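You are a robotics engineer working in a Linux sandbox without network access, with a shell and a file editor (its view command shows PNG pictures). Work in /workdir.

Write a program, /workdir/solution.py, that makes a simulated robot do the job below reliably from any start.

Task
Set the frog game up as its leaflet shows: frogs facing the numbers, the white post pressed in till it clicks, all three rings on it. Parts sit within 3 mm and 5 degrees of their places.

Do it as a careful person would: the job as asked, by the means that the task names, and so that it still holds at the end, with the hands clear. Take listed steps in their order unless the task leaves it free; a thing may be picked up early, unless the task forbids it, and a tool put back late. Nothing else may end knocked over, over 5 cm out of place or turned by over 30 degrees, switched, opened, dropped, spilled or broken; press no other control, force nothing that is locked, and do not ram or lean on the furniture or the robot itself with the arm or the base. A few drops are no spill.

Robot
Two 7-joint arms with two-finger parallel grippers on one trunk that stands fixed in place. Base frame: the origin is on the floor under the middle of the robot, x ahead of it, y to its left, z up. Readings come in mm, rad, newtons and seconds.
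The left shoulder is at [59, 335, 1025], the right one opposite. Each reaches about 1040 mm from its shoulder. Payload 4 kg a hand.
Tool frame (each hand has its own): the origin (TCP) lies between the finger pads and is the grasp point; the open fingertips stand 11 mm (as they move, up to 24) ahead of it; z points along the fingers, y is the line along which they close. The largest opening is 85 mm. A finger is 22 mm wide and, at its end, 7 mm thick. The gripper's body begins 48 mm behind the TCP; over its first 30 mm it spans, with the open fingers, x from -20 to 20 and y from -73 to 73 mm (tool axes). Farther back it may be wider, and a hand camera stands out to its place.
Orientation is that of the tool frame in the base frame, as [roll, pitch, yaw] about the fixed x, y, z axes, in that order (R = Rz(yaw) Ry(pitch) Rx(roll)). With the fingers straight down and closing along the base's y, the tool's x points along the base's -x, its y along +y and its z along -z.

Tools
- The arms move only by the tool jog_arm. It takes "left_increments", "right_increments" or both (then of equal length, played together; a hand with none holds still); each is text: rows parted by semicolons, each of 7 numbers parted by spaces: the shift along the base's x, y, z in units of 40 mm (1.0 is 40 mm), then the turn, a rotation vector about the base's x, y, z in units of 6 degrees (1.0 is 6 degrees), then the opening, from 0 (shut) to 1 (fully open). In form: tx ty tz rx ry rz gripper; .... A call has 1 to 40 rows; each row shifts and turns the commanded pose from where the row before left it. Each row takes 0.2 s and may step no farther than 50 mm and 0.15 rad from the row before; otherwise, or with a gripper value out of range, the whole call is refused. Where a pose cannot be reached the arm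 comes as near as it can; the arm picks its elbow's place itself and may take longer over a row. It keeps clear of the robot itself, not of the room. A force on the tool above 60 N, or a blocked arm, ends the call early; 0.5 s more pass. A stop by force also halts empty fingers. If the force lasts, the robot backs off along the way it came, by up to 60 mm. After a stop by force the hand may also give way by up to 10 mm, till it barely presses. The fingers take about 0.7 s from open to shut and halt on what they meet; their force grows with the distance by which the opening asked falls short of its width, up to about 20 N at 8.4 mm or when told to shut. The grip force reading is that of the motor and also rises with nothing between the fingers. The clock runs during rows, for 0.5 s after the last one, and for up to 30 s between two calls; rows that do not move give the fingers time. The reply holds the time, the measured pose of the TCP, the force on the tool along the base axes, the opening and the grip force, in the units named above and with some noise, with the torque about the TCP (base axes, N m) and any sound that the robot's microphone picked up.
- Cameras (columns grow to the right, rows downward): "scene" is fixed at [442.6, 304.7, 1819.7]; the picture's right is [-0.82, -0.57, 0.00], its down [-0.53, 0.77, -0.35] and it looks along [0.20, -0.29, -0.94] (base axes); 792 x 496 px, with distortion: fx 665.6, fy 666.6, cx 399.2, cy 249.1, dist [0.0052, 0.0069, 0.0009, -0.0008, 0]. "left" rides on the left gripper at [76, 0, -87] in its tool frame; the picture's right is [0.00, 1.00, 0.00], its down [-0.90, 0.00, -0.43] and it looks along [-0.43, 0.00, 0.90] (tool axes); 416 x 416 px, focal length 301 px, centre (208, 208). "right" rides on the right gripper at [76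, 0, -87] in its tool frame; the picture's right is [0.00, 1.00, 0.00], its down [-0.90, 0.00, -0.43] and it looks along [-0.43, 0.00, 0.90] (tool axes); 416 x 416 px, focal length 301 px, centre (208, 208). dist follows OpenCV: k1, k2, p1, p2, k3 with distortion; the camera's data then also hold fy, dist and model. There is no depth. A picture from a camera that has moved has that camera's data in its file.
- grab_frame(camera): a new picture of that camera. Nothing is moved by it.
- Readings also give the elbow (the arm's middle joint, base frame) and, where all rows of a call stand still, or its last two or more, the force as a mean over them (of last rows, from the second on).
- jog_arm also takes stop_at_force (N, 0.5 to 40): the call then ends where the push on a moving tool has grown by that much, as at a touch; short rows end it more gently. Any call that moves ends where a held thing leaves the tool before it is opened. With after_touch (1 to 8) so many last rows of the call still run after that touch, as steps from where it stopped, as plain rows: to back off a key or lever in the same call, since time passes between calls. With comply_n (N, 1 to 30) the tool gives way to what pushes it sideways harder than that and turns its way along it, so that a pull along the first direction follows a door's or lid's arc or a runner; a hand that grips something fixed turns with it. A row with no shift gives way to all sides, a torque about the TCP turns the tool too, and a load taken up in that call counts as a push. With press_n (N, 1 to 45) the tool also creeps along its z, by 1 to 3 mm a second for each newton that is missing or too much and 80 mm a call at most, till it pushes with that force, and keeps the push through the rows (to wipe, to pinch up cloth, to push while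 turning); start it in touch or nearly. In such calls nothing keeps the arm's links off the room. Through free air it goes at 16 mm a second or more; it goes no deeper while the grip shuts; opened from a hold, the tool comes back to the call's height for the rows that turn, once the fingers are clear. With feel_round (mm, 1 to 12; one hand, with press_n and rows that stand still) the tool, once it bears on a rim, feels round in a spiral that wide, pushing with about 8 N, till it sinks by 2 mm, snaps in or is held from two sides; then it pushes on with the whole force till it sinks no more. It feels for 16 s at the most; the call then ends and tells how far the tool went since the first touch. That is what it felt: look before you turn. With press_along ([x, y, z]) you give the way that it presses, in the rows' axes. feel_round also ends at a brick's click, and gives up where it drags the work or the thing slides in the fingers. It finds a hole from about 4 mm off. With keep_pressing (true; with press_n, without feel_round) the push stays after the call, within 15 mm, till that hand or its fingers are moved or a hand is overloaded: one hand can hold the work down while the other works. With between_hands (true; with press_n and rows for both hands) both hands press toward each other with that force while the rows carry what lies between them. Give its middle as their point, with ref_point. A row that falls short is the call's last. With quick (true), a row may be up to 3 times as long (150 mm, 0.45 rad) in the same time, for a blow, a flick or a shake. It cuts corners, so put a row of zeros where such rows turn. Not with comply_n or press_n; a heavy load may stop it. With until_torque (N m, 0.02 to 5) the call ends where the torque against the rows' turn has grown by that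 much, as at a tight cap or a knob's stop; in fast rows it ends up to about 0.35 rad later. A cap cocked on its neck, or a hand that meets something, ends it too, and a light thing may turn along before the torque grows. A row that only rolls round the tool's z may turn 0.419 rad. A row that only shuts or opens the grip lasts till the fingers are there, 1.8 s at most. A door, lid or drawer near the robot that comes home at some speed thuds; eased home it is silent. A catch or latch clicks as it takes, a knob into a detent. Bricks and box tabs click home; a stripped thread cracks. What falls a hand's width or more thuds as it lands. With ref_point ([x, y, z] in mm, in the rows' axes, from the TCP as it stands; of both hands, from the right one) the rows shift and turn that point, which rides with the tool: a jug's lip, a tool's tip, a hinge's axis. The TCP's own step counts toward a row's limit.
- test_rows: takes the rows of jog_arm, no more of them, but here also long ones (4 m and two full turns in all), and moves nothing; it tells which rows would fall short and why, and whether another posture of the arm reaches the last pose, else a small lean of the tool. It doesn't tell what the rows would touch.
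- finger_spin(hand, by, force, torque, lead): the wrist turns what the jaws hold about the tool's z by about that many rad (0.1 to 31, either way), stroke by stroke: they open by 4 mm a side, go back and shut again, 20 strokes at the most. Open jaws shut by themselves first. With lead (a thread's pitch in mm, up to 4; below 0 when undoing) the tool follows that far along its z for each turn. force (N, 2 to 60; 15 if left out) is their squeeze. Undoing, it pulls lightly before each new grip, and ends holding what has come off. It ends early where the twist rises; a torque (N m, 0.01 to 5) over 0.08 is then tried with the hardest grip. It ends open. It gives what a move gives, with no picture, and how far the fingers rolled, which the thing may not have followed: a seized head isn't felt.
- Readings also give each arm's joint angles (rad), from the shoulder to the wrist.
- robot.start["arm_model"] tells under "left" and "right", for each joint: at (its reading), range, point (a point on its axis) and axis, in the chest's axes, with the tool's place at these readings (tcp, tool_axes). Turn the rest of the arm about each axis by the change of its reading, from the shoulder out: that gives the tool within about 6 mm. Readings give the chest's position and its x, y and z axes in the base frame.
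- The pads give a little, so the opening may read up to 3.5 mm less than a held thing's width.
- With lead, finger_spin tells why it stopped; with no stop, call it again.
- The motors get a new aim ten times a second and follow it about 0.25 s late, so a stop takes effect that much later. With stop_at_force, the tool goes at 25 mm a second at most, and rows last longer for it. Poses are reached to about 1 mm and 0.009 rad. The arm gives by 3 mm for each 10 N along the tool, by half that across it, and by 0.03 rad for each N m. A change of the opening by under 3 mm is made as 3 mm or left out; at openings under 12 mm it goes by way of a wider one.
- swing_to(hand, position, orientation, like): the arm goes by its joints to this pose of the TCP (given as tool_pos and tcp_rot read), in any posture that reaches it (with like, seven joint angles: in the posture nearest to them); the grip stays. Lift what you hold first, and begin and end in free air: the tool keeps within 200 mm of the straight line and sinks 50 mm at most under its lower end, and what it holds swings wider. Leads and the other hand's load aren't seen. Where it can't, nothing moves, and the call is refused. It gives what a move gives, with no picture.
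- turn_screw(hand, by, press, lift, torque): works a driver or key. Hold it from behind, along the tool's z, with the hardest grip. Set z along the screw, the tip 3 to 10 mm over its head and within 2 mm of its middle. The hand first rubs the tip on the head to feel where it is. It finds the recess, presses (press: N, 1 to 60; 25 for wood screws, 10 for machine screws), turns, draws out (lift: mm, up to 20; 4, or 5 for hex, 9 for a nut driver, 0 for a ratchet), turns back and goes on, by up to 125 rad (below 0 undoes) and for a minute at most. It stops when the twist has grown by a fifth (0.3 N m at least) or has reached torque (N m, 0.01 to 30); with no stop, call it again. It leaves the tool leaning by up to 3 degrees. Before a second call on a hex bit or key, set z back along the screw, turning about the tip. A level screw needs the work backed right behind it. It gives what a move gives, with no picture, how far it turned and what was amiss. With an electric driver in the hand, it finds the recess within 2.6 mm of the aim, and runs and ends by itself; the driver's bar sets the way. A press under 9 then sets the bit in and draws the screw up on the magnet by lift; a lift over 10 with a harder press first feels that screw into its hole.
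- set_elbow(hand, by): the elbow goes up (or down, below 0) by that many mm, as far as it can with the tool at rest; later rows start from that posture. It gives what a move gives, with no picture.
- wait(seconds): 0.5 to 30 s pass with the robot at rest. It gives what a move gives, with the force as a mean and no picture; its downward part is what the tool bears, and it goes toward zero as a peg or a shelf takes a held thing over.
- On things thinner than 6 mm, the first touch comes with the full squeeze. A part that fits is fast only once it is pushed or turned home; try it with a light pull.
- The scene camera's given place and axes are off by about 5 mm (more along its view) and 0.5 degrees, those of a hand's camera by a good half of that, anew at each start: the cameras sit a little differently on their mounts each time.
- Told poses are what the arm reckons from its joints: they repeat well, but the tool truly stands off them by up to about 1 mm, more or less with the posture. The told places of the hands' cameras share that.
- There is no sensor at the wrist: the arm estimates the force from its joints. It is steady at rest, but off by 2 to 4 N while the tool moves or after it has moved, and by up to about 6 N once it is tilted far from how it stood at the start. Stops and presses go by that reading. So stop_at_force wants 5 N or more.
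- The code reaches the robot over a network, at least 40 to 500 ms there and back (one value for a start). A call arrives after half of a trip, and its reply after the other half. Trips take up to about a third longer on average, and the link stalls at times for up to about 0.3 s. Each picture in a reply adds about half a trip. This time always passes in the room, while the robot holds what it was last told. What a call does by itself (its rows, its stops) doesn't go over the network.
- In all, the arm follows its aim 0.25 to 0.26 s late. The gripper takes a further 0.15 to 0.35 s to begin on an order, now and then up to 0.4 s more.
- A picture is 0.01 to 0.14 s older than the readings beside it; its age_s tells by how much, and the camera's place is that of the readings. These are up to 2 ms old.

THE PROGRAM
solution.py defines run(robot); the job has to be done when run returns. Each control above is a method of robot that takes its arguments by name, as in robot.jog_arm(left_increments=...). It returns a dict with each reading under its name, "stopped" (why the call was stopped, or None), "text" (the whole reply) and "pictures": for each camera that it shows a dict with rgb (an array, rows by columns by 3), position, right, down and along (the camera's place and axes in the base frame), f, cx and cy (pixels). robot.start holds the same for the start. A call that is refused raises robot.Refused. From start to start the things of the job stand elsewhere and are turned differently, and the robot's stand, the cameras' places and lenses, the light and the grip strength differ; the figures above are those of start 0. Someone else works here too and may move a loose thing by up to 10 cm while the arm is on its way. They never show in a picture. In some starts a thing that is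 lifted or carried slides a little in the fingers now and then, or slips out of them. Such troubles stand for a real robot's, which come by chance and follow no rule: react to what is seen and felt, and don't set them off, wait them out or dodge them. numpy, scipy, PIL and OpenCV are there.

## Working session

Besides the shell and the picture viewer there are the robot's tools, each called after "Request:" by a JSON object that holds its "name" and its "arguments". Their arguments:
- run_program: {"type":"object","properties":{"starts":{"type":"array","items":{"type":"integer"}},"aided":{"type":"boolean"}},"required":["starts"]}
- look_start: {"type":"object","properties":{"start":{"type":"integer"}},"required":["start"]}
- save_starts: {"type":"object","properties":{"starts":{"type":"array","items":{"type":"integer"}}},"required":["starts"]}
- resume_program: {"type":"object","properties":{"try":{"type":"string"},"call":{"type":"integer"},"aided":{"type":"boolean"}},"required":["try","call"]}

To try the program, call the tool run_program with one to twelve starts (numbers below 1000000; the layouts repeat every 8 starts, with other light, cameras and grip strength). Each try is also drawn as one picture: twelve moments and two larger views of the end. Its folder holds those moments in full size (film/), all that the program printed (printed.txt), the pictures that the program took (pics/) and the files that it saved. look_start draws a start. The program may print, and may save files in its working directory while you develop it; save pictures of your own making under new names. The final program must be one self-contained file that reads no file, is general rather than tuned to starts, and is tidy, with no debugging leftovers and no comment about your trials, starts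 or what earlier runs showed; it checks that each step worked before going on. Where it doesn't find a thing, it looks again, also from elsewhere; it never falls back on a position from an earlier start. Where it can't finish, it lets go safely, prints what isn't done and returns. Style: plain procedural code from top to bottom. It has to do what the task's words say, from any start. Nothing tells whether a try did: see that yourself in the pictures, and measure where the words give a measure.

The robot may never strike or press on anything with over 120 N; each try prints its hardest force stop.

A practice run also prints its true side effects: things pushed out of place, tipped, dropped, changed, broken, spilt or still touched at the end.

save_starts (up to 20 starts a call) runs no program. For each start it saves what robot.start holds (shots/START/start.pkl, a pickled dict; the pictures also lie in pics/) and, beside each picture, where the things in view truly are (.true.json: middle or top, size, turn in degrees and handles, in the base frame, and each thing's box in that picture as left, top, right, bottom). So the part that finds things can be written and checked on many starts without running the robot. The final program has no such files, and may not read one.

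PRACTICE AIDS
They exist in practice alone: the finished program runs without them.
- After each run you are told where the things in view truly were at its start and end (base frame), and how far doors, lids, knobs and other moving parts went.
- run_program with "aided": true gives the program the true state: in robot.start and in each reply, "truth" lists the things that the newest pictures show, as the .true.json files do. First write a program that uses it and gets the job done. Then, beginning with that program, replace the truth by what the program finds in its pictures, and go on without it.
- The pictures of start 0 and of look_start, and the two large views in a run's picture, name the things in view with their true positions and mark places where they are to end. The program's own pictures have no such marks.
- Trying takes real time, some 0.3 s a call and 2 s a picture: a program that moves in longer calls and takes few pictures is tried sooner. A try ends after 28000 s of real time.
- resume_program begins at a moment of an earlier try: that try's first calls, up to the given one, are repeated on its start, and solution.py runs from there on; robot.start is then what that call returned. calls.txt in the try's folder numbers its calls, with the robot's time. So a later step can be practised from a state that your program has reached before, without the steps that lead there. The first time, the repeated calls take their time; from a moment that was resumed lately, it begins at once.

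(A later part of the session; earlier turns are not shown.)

```bash
cd /workdir; cat runs/014_start0/printed.txt | cut -c1-230 | grep -v "odd posture" | head -150
```

```text
    #25 swing [('hand', 'left')] [0.0, 1.8, 0.0] 85.2 
    #34 swing [('hand', 'right')] [-0.5, 0.0, -1.2] 85.2 
  #36 fit box 0.77 [-0.42 -0.09 0.19 0.00 0.01 0.45]; left[-1.46 0.41 2.50 0.15 0.01 -0.04]; right[-0.76 -0.71 -0.44 0.09 0.12 0.02]
box to (695.6 -25.0 804.2 | -21.5 0.0 -0.0)
  #39 fit box 0.78 [-0.27 -0.03 -0.03 -0.00 -0.00 -0.01]
  #44 fit box 0.81 [-0.58 -0.29 0.02 -0.00 0.00 0.08]
  #46 fit box 0.81 [0.37 -0.57 -0.03 -0.00 0.00 0.15]
  #48 fit box 0.80 [-0.03 0.34 -0.01 -0.01 0.00 -0.06]
  #51 fit box 0.78 [-0.13 -0.92 -0.00 -0.00 -0.00 -1.02]
== small frog 2 left 0.3 t 166.2 call 51
  #53 fit small frog 2 0.76 [-0.19 -0.44 -0.22 0.00 0.01 -0.21]
  #60 fit small frog 2 0.78 [-0.73 -0.64 0.04 0.16 0.79 -0.17]; box 0.72 [0.27 -0.19 -0.32 0.01 -0.02 -0.04]
  #64 fit small frog 2 0.79 [-0.23 0.00 0.40 0.02 0.10 -0.02]; box 0.73 [-0.34 -0.03 0.23 -0.02 -0.04 0.07]
    #66 off seat [0.35 -0.83 10.48 0.10 0.11 -0.17] [1.8, 1.0, -1.1]
    #67 off seat [-0.08 0.73 10.08 0.10 0.11 -0.17] [1.3, 0.2, -0.9]
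    #68 off seat [0.29 0.17 9.11 -0.00 -0.18 0.19] [-0.3, 2.0, 5.0]
    #69 jog_a [('press', 12), ('feel_', 2.5)] [0.7, 1.5, -0.3] 30.4 the left went: [-1.8, 1.2, -9.6] | stopped in row 3 (left hand): it sank and bears again, or is held from two sides
    #69 off seat [-1.42 0.06 -0.37 -0.37 -1.04 -0.13] [0.7, 1.5, -0.3]
    #70 jog_a [('press', 12)] [-4.5, 5.1, 10.1] 30.4 
    #70 off seat [-0.97 0.08 -0.43 -0.37 -1.33 -0.13] [-4.5, 5.1, 10.1]
  #74 fit box 0.74 [0.77 0.15 0.20 0.01 0.07 -0.00]
  #74 fit small frog 2 0.78 [1.26 -0.10 -1.63 0.08 0.10 -0.88]
== small frog 1 left 0.5 t 212.4 call 74
  #76 fit small frog 1 0.77 [-0.66 0.35 -0.19 -0.00 0.01 0.87]
  #83 fit small frog 1 0.83 [-0.92 -0.39 0.38 0.20 2.38 -0.30]; box 0.72 [-0.40 -0.07 0.13 -0.04 -0.07 -0.04]
  #87 fit small frog 1 0.83 [-0.01 0.13 0.64 0.10 0.18 -0.19]; box 0.71 [-0.11 0.18 -0.07 -0.02 -0.04 -0.00]
    #89 off seat [-0.33 0.93 10.69 0.02 0.27 -0.02] [1.2, 0.2, -0.9]
    #90 off seat [0.15 -0.51 10.19 0.02 0.27 -0.14] [0.8, 0.3, -1.2]
    #91 off seat [1.01 -1.18 9.09 -0.29 -0.42 -0.16] [0.4, 0.7, 5.3]
    #92 jog_a [('press', 12), ('feel_', 2.5)] [0.4, 0.7, 2.1] 30.4 the left went: [-1.6, 1.9, -9.2] | stopped in row 3 (left hand): it sank and bears again, or is held from two sides
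    #92 off seat [-1.05 0.36 0.04 0.08 -0.76 -0.12] [0.4, 0.7, 2.1]
    #93 jog_a [('press', 12)] [-3.9, 3.1, 10.5] 30.4 
    #93 off seat [-0.40 0.37 -0.03 0.09 -0.99 -0.12] [-3.9, 3.1, 10.5]
  #97 fit box 0.77 [0.80 0.06 0.01 0.02 0.14 0.06]
  #97 fit small frog 1 0.77 [1.12 -0.13 -1.58 0.17 0.08 -1.26]
== big frog left 2.8 t 263.6 call 97
  #99 fit big frog 0.01 [0.12 -1.07 0.00 -0.00 0.00 -0.01]
Traceback (most recent call last):
  File "solution.py", line 1295, in run
    take(job,way); line_up(job,hand,seat); press_home(job,hand,seat)
    ~~~~^^^^^^^^^
  File "solution.py", line 1144, in take
    confirm(job, [take_view(job, hand)], name)
    ~~~~~~~^^^^^^^^^^^^^^^^^^^^^^^^^^^^^^^^^^^
  File "solution.py", line 1135, in confirm
    raise RuntimeError(f"the {name} is not where it was")
RuntimeError: the big frog is not where it was
```

```bash
cd /workdir; wc -l src/* dev/*.py; cat src/00_head.py src/10_geometry.py src/20_parts.py
```

```text
    17 src/00_head.py
   112 src/10_geometry.py
   151 src/20_parts.py
   259 src/30_arms.py
   326 src/40_vision.py
   128 src/50_find.py
   129 src/60_plan.py
    98 src/70_handle.py
    96 dev/base.py
    71 dev/boxfit.py
    11 dev/col.py
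    61 dev/dbg.py
    30 dev/e1.py
    20 dev/e2.py
    25 dev/e3.py
    45 dev/e4.py
    22 dev/e5.py
    13 dev/e6.py
    17 dev/e7.py
    19 dev/e8.py
    25 dev/e9.py
    23 dev/f1.py
    43 dev/f2.py
     8 dev/head.py
    13 dev/lay.py
    66 dev/lib.py
    22 dev/ov.py
    16 dev/p1.py
    15 dev/p2.py
    24 dev/rect.py
    67 dev/shapefit.py
    18 dev/sheet.py
     7 dev/t.py
    67 dev/t2.py
    23 dev/t3.py
  2087 total
"""Sets up the frog game in the order of its leaflet.

Lengths are in mm, angles in degrees, and poses are 4 x 4 matrices in the robot's base frame.
All that is known about the scene is kept in the dict `job`. A step that has not worked raises
RuntimeError, upon which the hands are cleared and the step is begun anew.
"""

from functools import lru_cache
from itertools import product

import cv2
import numpy as np
from numpy.linalg import inv, norm
from scipy.ndimage import maximum_filter1d
from scipy.spatial import ConvexHull
from scipy.spatial.transform import Rotation

# ---------------------------------------------------------------- poses and solids

UP = np.array([0.0, 0.0, 1.0])


def frame(at=(0, 0, 0), yaw=0, pitch=0, roll=0):
    pose = np.eye(4)
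    pose[:3, :3] = Rotation.from_euler("ZYX", [yaw, pitch, roll], degrees=True).as_matrix()
    pose[:3, 3] = at
    return pose


def apply(pose, points):
    return np.asarray(points) @ pose[:3, :3].T + pose[:3, 3]


def shifted(poses, by):
    """One or several poses, moved along the base's axes."""
    moved = np.array(poses)
    moved[..., :3, 3] += by
    return moved


def raised(poses, height):
    return shifted(poses, UP * height)


def nudged(pose, change):
    """The pose after a shift and a turn (a rotation vector) in its own axes."""
    step = shifted(np.eye(4), change[:3])
    step[:3, :3] = Rotation.from_rotvec(change[3:], degrees=True).as_matrix()
    return pose @ step


def difference(first, second):
    """The shift and turn, in the first pose's axes, that lead to the second."""
    step = inv(first) @ second
    return np.r_[step[:3, 3], Rotation.from_matrix(step[:3, :3]).as_rotvec(degrees=True)]


def close(first, second, distance, angle):
    change = difference(first, second)
    return norm(change[:3]) <= distance and norm(change[3:]) <= angle


def unit(vectors):
    return vectors / (norm(vectors, axis=-1, keepdims=True) + 1e-9)


def dot(first, second):
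    return np.sum(first * second, axis=-1)


def angle_between(first, second):
    return np.degrees(np.arccos(np.clip(dot(unit(first), unit(second)), -1, 1)))


def ramp(value, none, full):
    return np.clip((value - none) / (full - none), 0, 1)


def circle(count, start=0.0):
    angles = np.radians(start + np.arange(count) * 360 / count)
    return np.c_[np.cos(angles), np.sin(angles)]


def solid(points):
    """A convex body: its corners and its face planes."""
    points = np.array(points, float)
    hull = ConvexHull(points)
    return points[hull.vertices], np.unique(hull.equations.round(5), axis=0)


def placed(pose, solids):
    back = inv(pose)
    return [(apply(pose, corners), planes @ back) for corners, planes in solids]


def block(xs, ys, zs):
    return solid(list(product(xs, ys, zs)))


def plate(profile, xs):
    """A (y, z) profile drawn out along x."""
    return solid([(x, y, z) for x in xs for y, z in profile])


def turned(profile, directions):
    """A (radius, z) profile turned about z."""
    return solid([(r * c, r * s, z) for r, z in profile for c, s in directions])


def egg(centre, radii, pitch=0):
    """An ellipsoid with fine corners for its outline and few planes for speed."""
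    fine, rough = (turned(circle(count, 90), circle(count))[0] for count in (24, 8))
    pose = frame(centre, pitch=pitch)
    return apply(pose, fine * radii), solid(apply(pose, rough * radii * 1.08))[1]


def skin(solids, step):
    """Points about a step apart all over the solids."""
    points = []
    for corners, _ in solids:
        triangles = corners[ConvexHull(corners).simplices]
        count = int(norm(triangles - np.roll(triangles, 1, axis=1), axis=-1).max() / step) + 1
        shares = [(i, j, count - i - j) for i in range(count + 1) for j in range(count + 1 - i)]
        spread = (np.array(shares) / count @ triangles).reshape(-1, 3)
        _, firsts = np.unique(np.round(spread / step), axis=0, return_index=True)
        points += [spread[firsts]] + ([corners] if len(corners) < 30 else [])
    return np.vstack(points)


# ---------------------------------------------------------------- the game's parts
# The box's frame lies in the middle of its top, x away from the numbers. A part's frame lies
# in the middle of its underside; the spinner's lies in the middle of its axle.

BOX_HEIGHT = 64
POST_HOLE = (-78, -92)
HOLES = [(-68, 0), (-68, 48), (-68, -48), (-22, 0), (-22, 61), (-22, -61)]
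PEGS = [(46, 0), (50, 58), (50, -58)]
SLOTS = [((90, 0), (4.25, 85.35))]
SLOTS += [((15, y), (60.3, 4.25)) for y in (100, -100)]
SLOTS += [((-22, y), (8.3, 3.3)) for y in (84.5, 37.5, -37.5, -84.5)]


def box_solids():
    solids = [block((-100, 100), (-110, 110), (-BOX_HEIGHT, 0))]
    solids += [block((x - 4, x + 4), (y - 4, y + 4), (0, 8.5)) for x, y in PEGS]
    return solids + [block((-30, -14), (y - 3, y + 3), (0, 28)) for y in (23, -23)]


def box_rims():
    """Points on the edges of the box's green top, and the directions off the green."""
    points, outward = [], []
    for centre, radius, count in [(hole, 15.3, 24) for hole in HOLES] + [(POST_HOLE, 5.1, 12)]:
        points += list(centre + radius * circle(count))
        outward += list(-circle(count))
    for centre, half, way in [(*slot, -1) for slot in SLOTS] + [((0, 0), (100, 110), 1)]:
        for normal in circle(4).round():
            along = normal[::-1] * half
            for share in np.linspace(-1, 1, int(norm(along) / 3) + 4)[1:-1]:
                points.append(centre + normal * half + share * along)
                outward.append(way * normal)
    return np.pad(points, ((0, 0), (0, 1))), np.pad(outward, ((0, 0), (0, 1)))


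def frog_solids(size):
    """A frog that faces -x, on its base."""
    eggs = [((4.2, 0, 18.4), (24.4, 18.4, 14.3), 29), ((-15.4, 0, 25), (14.3, 18.1, 5.9), -7),
            ((-10.5, 0, 40), (15.8, 18.2, 6.6), 37.5)]
    for side in (1, -1):
        eggs += [((10.5, 17.9 * side, 10.2), (14, 5.4, 7.8), 0),
                 ((-9.7, 10.4 * side, 47.7), (5.1, 5.1, 5.1), 0),
                 ((-14, 14.2 * side, 12.4), (4.2, 4.2, 12), 4),
                 ((-18.6, 14.3 * side, 1.4), (7.6, 5.8, 3), 0)]
    base = block((-26.3 * size, 26.3 * size), (-23 * size, 23 * size), (0, 11))
    return [base] + [egg(size * np.array(centre) + 11 * UP, size * np.array(radii), pitch)
                     for centre, radii, pitch in eggs]


def spinner_solids():
    wheel = turned([(16, -17), (16, 17)], circle(8, 22.5))
    axle = turned([(2.3, -28), (2.3, 28)], circle(8))
    return placed(frame(roll=90), [wheel, axle])


def bridge_solids():
    outer = [(26.5, 0), (26.5, 23.5), (24.7, 31.2), (18.6, 37.1), (10.2, 40.6), (0, 42.2)]
    inner = [(20.5, 0), (20.5, 23), (19.5, 28.7), (14.6, 32.7), (7.9, 35.1), (0, 36)]
    return [plate(np.array(outer[i:i + 2] + inner[i:i + 2]) * (side, 1), (-8, 8))
            for i in range(5) for side in (1, -1)]


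def ring_solids():
    profile = [(8, 0), (13.3, 0), (14.3, 1), (14.3, 8), (13.3, 9), (8, 9), (7, 8), (7, 1)]
    around = np.tile(circle(32), (2, 1))
    return [turned(profile, around[i:i + 5]) for i in range(0, 32, 4)]


RED_PROFILE = [(85, 0), (85, 98), (50, 118), (-50, 118), (-85, 98), (-85, 0)]
BLUE_PROFILE = [(60, 0), (60, 46), (-40, 92), (-60, 92), (-60, 0)]
POST_PROFILE = [(4.2, 0), (5, 1), (5, 55), (3.5, 57)]
ALL_ROUND = tuple(range(0, 360, 15))

# twins:   turns about z that leave the part looking the same
# sides:   turns about z at which the fingers can close on it, and its width there
# holds:   spots where the pads may lie, and how high these are over what the part stands on
# entry:   how far it goes down from first meeting the box to its seat
KINDS = {
    "box": dict(solids=box_solids(), colour="green", count=1, rest=BOX_HEIGHT, twins=(0,)),
    "holder": dict(solids=[block((-68, 68), (-100, 100), (0, 20))]),
    "red board": dict(
        solids=[plate(RED_PROFILE, (-4, 4))], colour="red", count=1, rest=0, twins=(0,),
        sides=(90, 270), width=8, entry=10,
        holds=[((0, y, min(104, 130 - 0.6 * abs(y))), 60) for y in range(-60, 61, 15)]),
    "blue board": dict(
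        solids=[plate(BLUE_PROFILE, (-4, 4))], colour="blue", count=2, rest=0, twins=(0,),
        sides=(90, 270), width=8, entry=10,
        holds=[((0, y, 58 - 0.46 * y), 30) for y in range(-30, 31, 15)]),
    "big frog": dict(
        solids=frog_solids(1), colour="brass", count=1, rest=0, twins=(0,),
        sides=(180, 0), width=46, entry=9, holds=[((-6, 0, 8), 8), ((-13, 0, 8), 8)]),
    "small frog": dict(
        solids=frog_solids(0.65), colour="brass", count=2, rest=0, twins=(0,),
        sides=(180, 0), width=30, entry=9, holds=[((-4, 0, 7.5), 7.5), ((-9, 0, 7.5), 7.5)]),
    "spinner": dict(
        solids=spinner_solids(), colour="red or brass", count=1, rest=14.8, twins=(0, 180),
        sides=(0, 180), width=56, entry=10, holds=[((0, 0, 0), 14)]),
    "bridge": dict(
        solids=bridge_solids(), colour="brass", count=2, rest=0, twins=(0, 180),
        sides=(90, 270), width=16, entry=10, holds=[((0, 0, 38), 24)]),
    "ring": dict(
        solids=ring_solids(), colour="brass", count=3, rest=0, twins=ALL_ROUND,
        sides=ALL_ROUND, width=28.6, entry=45, holds=[((0, 0, 4.5), 4.5)]),
    "post": dict(
        solids=[turned(POST_PROFILE, circle(24))], colour="white", count=1, rest=0,
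        twins=ALL_ROUND, sides=ALL_ROUND, width=10, entry=12, holds=[((0, 0, 44), 26)]),
}
RIMS = box_rims()

# The leaflet's steps: each kind of part with its seat in the box's frame.
STEPS = [
    ("small frog", frame((*PEGS[2], 0))),
    ("small frog", frame((*PEGS[1], 0))),
    ("big frog", frame((*PEGS[0], 0))),
    ("spinner", frame((-22, 0, 20.5))),
    ("bridge", frame((-22, 61, -10))),
    ("bridge", frame((-22, -61, -10))),
    ("red board", frame((90, 0, -10))),
    ("blue board", frame((15, 100, -10), 90)),
    ("blue board", frame((15, -100, -10), 90)),
    ("post", frame((*POST_HOLE, -12))),
    ("ring", frame((*POST_HOLE, 0))),
    ("ring", frame((*POST_HOLE, 9))),
    ("ring", frame((*POST_HOLE, 18))),
]


def kind_of(name):
    return name.rstrip(" 123")


def facts(name):
    return KINDS[kind_of(name)]


def names_of(kind):
    count = KINDS[kind]["count"]
    return [kind] if count == 1 else [f"{kind} {i + 1}" for i in range(count)]


def solids_of(job, names):
    return [body for name in names for body in placed(job["poses"][name], facts(name)["solids"])]


def put_at(job, name, pose):
    """Notes where a thing is. Seated parts go with the box."""
    job["poses"][name] = pose
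    if name == "box":
        for part, seat in job["seated"].items():
            job["poses"][part] = pose @ seat
```

```bash
cd /workdir; cat src/30_arms.py
```

```text
# ---------------------------------------------------------------- the arms and their room

SIDE = {"left": 1, "right": -1}
OTHER = {"left": "right", "right": "left"}
UPPER_ARM, FOREARM, WRIST_TO_TCP = 421, 314, 309.5
FULL_REACH = 728
WIDE_OPEN = 85
EASY_POSTURE = [-0.18, 0.21, 0, 1.8, 0, 0.79, 0.16]
FINGERS_DOWN = np.diag([-1.0, 1, -1, 1])
LENS = frame((76, 0, -87), pitch=-25.5) @ frame(yaw=90)
FAR_LIMIT = 878  # the work area ends here; the leaflets stand beyond it
MAP_CORNER, MAP_SIZE = np.array([300, -700]), np.array([700, 1400])


def tool_pose(job, hand):
    roll, pitch, yaw = np.degrees(job["now"][f"{hand}_tcp_rot"])
    return frame(job["now"][f"{hand}_tool_pos"], yaw, pitch, roll)


def finger_reach(opening):
    """How far the fingertips stand ahead of the TCP."""
    return np.sqrt(57.5 ** 2 - (opening / 2 - 5.7) ** 2) - 33


@lru_cache(None)
def hand_solids(opening):
    """The fingers, then the gripper's body, its cameras and the wrist, in the tool's frame."""
    tip, pad = finger_reach(opening), opening / 2
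    solids = []
    for side in (1, -1):
        link = [(pad + 7, tip - 8), (pad + 13, tip - 8), (pad + 31, tip - 51), (pad + 7, tip - 45)]
        solids += [block((-11, 11), (side * pad, side * (pad + 7.5)), (tip - 37.5, tip)),
                   plate(np.array(link) * (side, 1), (-11, 11))]
    for side in (1, -1):
        knuckle = [(pad + 1, tip - 40), (pad + 31, tip - 51), (73, -70), (60, -95), (8, -80)]
        solids.append(plate(np.array(knuckle) * (side, 1), (-20, 20)))
    return solids + [
        block((-20, 20), (-38, 38), (-80, -48)), turned([(39, -63), (39, -145)], circle(12)),
        block((68, 96), (-14, 14), (-112, -84)), block((-58, -35), (-14, 14), (-118, -85)),
        block((0, 83), (-48, 48), (-166, -142)), turned([(47, -142), (47, -355)], circle(12))]


@lru_cache(None)
def hand_skin(opening):
    solids = hand_solids(opening)
    return np.vstack([skin(solids[:4], 2.5), skin(solids[4:], 9)])


@lru_cache(None)
def part_skin(kind):
    return skin(KINDS[kind]["solids"], 5)


def posture(job, hand, poses):
    """Estimates the arm for tool poses: reach, bend and roll of the wrist, elbow, wrist."""
    shoulder = job["shoulder"][hand]
    across, along = poses[..., :3, 1], poses[..., :3, 2]
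    wrist = poses[..., :3, 3] - WRIST_TO_TCP * along
    reach = norm(wrist - shoulder, axis=-1)
    span = np.clip(reach, 150, UPPER_ARM + FOREARM - 1)[..., None]
    ahead = unit(wrist - shoulder)
    outward = np.array([0, 0.08 * SIDE[hand], 1])
    outward = unit(outward - ahead * dot(ahead, outward)[..., None])
    foot = (UPPER_ARM ** 2 - FOREARM ** 2 + span ** 2) / (2 * span)
    elbow = shoulder + ahead * foot + outward * np.sqrt(np.maximum(UPPER_ARM ** 2 - foot ** 2, 0))
    forearm, hinge = unit(wrist - elbow), np.cross(ahead, outward)
    hinge = hinge - (dot(hinge, along) / (1 + dot(forearm, along)))[..., None] * (forearm + along)
    roll = np.degrees(np.arctan2(dot(np.cross(hinge, across), along), dot(hinge, across)))
    return reach, angle_between(forearm, along), SIDE[hand] * roll, elbow, wrist


def strain(job, hand, poses):
    """How awkward tool poses are for an arm; infinite where it can't take them."""
    reach, bend, roll, elbow, wrist = posture(job, hand, poses)
    level = unit((wrist - elbow) * (1, 1, 0))
    dip = np.degrees(np.arctan2(dot(poses[..., :3, 2], level), -poses[..., 2, 2]))
    dip = angle_between(wrist - elbow, -UP) - dip
    cost = (3 * ramp(reach, 680, FULL_REACH) ** 2 + 4 * ramp(reach, 460, 350)
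            + 2 * ramp(dip, 30, -30) + ramp(bend, 95, 112) + 2 * (roll / 140) ** 4)
    return np.where((reach < FULL_REACH) & (reach > 350) & (bend < 112) & (abs(roll) < 145),
                    cost, np.inf)


def arm_gap(job, hand, pose):
    """The gap between this arm at a tool pose and the other arm as it stands."""
    chains = []
    for arm, tool in ((hand, pose), (OTHER[hand], tool_pose(job, OTHER[hand]))):
        _, _, _, elbow, wrist = posture(job, arm, tool)
        balls = [(0, 0, -5), (0, 0, -70), (15, 0, -150), (0, 0, -230), (82, 0, -98)]
        chains.append(np.vstack([apply(tool, balls), np.linspace(wrist, elbow, 5)]))
    radii = np.array([55, 78, 82, 55, 25, 60, 60, 60, 65, 70])
    return (norm(chains[0][:, None] - chains[1], axis=-1) - radii[:, None] - radii).min()


def relief(job, solids):
    """The heights of the table and the solids on it, one cell a mm."""
    heights = np.full(MAP_SIZE, job["table"], np.float32)
    for corners, planes in solids:
        low = np.clip(np.floor(corners.min(0)[:2] - MAP_CORNER), 0, MAP_SIZE).astype(int)
        high = np.clip(np.ceil(corners.max(0)[:2] - MAP_CORNER) + 1, 0, MAP_SIZE).astype(int)
        cells = np.dstack(np.mgrid[low[0]:high[0], low[1]:high[1]]) + MAP_CORNER
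        rise = np.where(abs(planes[:, 2]) < 1e-4, 1e-4, planes[:, 2])
        levels = -(cells @ planes[:, :2].T + planes[:, 3]) / rise
        top, bottom = levels[..., rise > 0].min(-1), levels[..., rise < 0].max(-1)
        patch = heights[low[0]:high[0], low[1]:high[1]]
        np.maximum(patch, np.where(top >= bottom, top, 0), out=patch)
    return heights


def widened(heights, margin):
    return cv2.dilate(heights, cv2.getStructuringElement(cv2.MORPH_ELLIPSE, (2 * margin + 1,) * 2))


def headroom(heights, pose, points):
    """How far the points, carried by the pose, stay above the relief."""
    points = apply(pose, points)
    cells = np.clip(np.round(points[:, :2] - MAP_CORNER).astype(int), 0, MAP_SIZE - 1)
    return (points[:, 2] - heights[cells[:, 0], cells[:, 1]]).min()


def overhang(job, pose, points):
    """How far the points reach in among the leaflets; the game's own, on the left, leans back."""
    x, y, z = apply(pose, points).T
    return max((x - 0.5 * (z - job["table"]) * ramp(y, 10, 40)).max() - FAR_LIMIT, 0)


def clear(job, heights, pose, points, gap):
    return headroom(heights, pose, points) > gap and overhang(job, pose, points) == 0


def standing(job):
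    """The names of the things that no hand holds."""
    held = [name for name, _ in job["held"].values()]
    return [name for name in job["poses"] if name not in held]


def note(job, reply):
    job["now"] = reply
    for hand, (name, in_hand) in job["held"].items():
        put_at(job, name, tool_pose(job, hand) @ in_hand)
    return reply["stopped"]


def follow(job, hand, poses, **options):
    """Takes the tool through the poses, a row each. Returns why it stopped early, if it did."""
    poses = np.array([tool_pose(job, hand), *poses])
    turns = Rotation.from_matrix(poses[1:, :3, :3] @ poses[:-1, :3, :3].transpose(0, 2, 1))
    rows = np.c_[np.diff(poses[:, :3, 3], axis=0) / 40, turns.as_rotvec(degrees=True) / 6,
                 np.full(len(turns), job["opening"][hand] / WIDE_OPEN)]
    for first in range(0, len(rows), 40):
        text = "; ".join(" ".join(f"{v:.5f}" for v in row) for row in rows[first:first + 40])
        stopped = note(job, job["robot"].jog_arm(**{f"{hand}_increments": text}, **options))
        if stopped:
            return stopped
    return None


def stay(job, hand, rows, **options):
    return follow(job, hand, [tool_pose(job, hand)] * rows, **options)


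def set_opening(job, hand, opening):
    job["opening"][hand] = min(opening, WIDE_OPEN)
    stay(job, hand, 5)
    return job["now"][f"{hand}_gripper_width"]


def line(start, goal, step):
    change = difference(start, goal)
    count = int(max(norm(change[:3]) / step, norm(change[3:]) / min(step / 2, 5))) + 1
    return [nudged(start, change * (i + 1) / count) for i in range(count)]


def slide(job, hand, goal, step, **options):
    """Moves the tool straight to the goal."""
    return follow(job, hand, line(tool_pose(job, hand), goal, step) + [goal], **options)


def lean_and_spin(hand, pose, roll):
    """Splits a tool's orientation into a lean off the vertical and a spin that suits the roll."""
    lean = unit(np.cross(-UP, pose[:3, 2])) * angle_between(-UP, pose[:3, 2])
    upright = Rotation.from_rotvec(-lean, degrees=True).as_matrix() @ (pose @ FINGERS_DOWN)[:3, :3]
    about = SIDE[hand] * (180 - roll)
    spin = np.degrees(np.arctan2(upright[1, 0], upright[0, 0]))
    return np.r_[lean[:2], about + (spin - about + 180) % 360 - 180]


def drawn_in(job, hand, pose, points):
    """The pose, moved level toward the robot as far as the reach and the far limit demand."""
    pose = shifted(pose, (-overhang(job, pose, points), 0, 0))
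    arm = posture(job, hand, pose)[4] - job["shoulder"][hand]
    excess = norm(arm[:2]) - np.sqrt(max(FULL_REACH ** 2 - arm[2] ** 2, 0))
    return shifted(pose, -max(excess, 0) * unit(arm * (1, 1, 0)))


def route(job, hand, goal):
    """Poses that lead up, over whatever is in the way, and down to the goal."""
    start = tool_pose(job, hand)
    roll = np.degrees(job["now"][f"{hand}_joint angles"])[[4, 6]].sum()
    first = np.r_[start[:3, 3], lean_and_spin(hand, start, roll)]
    last = np.r_[goal[:3, 3], lean_and_spin(hand, goal, posture(job, hand, goal)[2])]
    count = 2 * int(max(norm((last - first)[:3]) / 24, norm((last - first)[3:]) / 5)) + 3
    across = np.array([nudged(frame(v[:3]), np.r_[0, 0, 0, v[3:5], 0]) @ frame(yaw=v[5])
                       for v in np.linspace(first, last, count)]) @ FINGERS_DOWN

    points = hand_skin(int(job["now"][f"{hand}_gripper_width"]))
    if hand in job["held"]:
        name, in_hand = job["held"][hand]
        points = np.vstack([points, apply(in_hand, part_skin(kind_of(name)))])
    heights = widened(relief(job, solids_of(job, standing(job))), 11)
    for _ in range(3):
        lacking = np.array([16 - headroom(heights, pose, points) for pose in across])
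        needed = maximum_filter1d(np.where(lacking > 0, across[:, 2, 3] + lacking, 0), 5)
        levels = np.maximum(across[:, 2, 3], needed)
        across[:, 2, 3] = np.minimum(np.maximum.accumulate(levels),
                                     np.maximum.accumulate(levels[::-1])[::-1])
        across = np.array([drawn_in(job, hand, pose, points) for pose in across])

    up = line(start, raised(start, across[0, 2, 3] - start[2, 3]), 12)
    down = line(goal, raised(goal, across[-1, 2, 3] - goal[2, 3]), 12)[::-1]
    path = [start]
    for pose in [*up, *across[::2], down[0], *down]:
        path += line(path[-1], drawn_in(job, hand, pose, points), 35)
    return path[1:] + [goal, goal]


def travel(job, hand, goal):
    """Takes a hand through free air to the goal, with the other arm out of its way."""
    for attempt in range(3):
        if attempt == 2 or (hand not in job["held"] and (attempt or wound_up(job, hand))):
            withdraw(job, hand)
        path = route(job, hand, goal)
        if OTHER[hand] not in job["held"] and min(arm_gap(job, hand, pose) for pose in path) < 60:
            withdraw(job, OTHER[hand])
        stopped = follow(job, hand, path)
        if close(tool_pose(job, hand), goal, 3, 1.5):
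            return
        if stopped:
            break
    raise RuntimeError(f"the {hand} hand did not get through ({stopped})")


def wound_up(job, hand):
    _, _, swivel, _, twist, _, _ = np.degrees(job["now"][f"{hand}_joint angles"])
    return abs(swivel) > 55 or abs(twist) > 80


def withdraw(job, hand):
    """Takes a hand back to its own side, and its arm to an easy posture."""
    goal = frame((520, 400 * SIDE[hand], job["table"] + 270), 180, 20) @ FINGERS_DOWN
    if not close(tool_pose(job, hand), goal, 20, 10):
        follow(job, hand, route(job, hand, goal))
    if abs(np.subtract(job["now"][f"{hand}_joint angles"], EASY_POSTURE)).max() > 0.6:
        try:
            note(job, job["robot"].swing_to(
                hand=hand, position=goal[:3, 3].tolist(), like=EASY_POSTURE,
                orientation=Rotation.from_matrix(goal[:3, :3]).as_euler("xyz").tolist()))
        except job["robot"].Refused:
            note(job, job["robot"].set_elbow(hand=hand, by=150))
```

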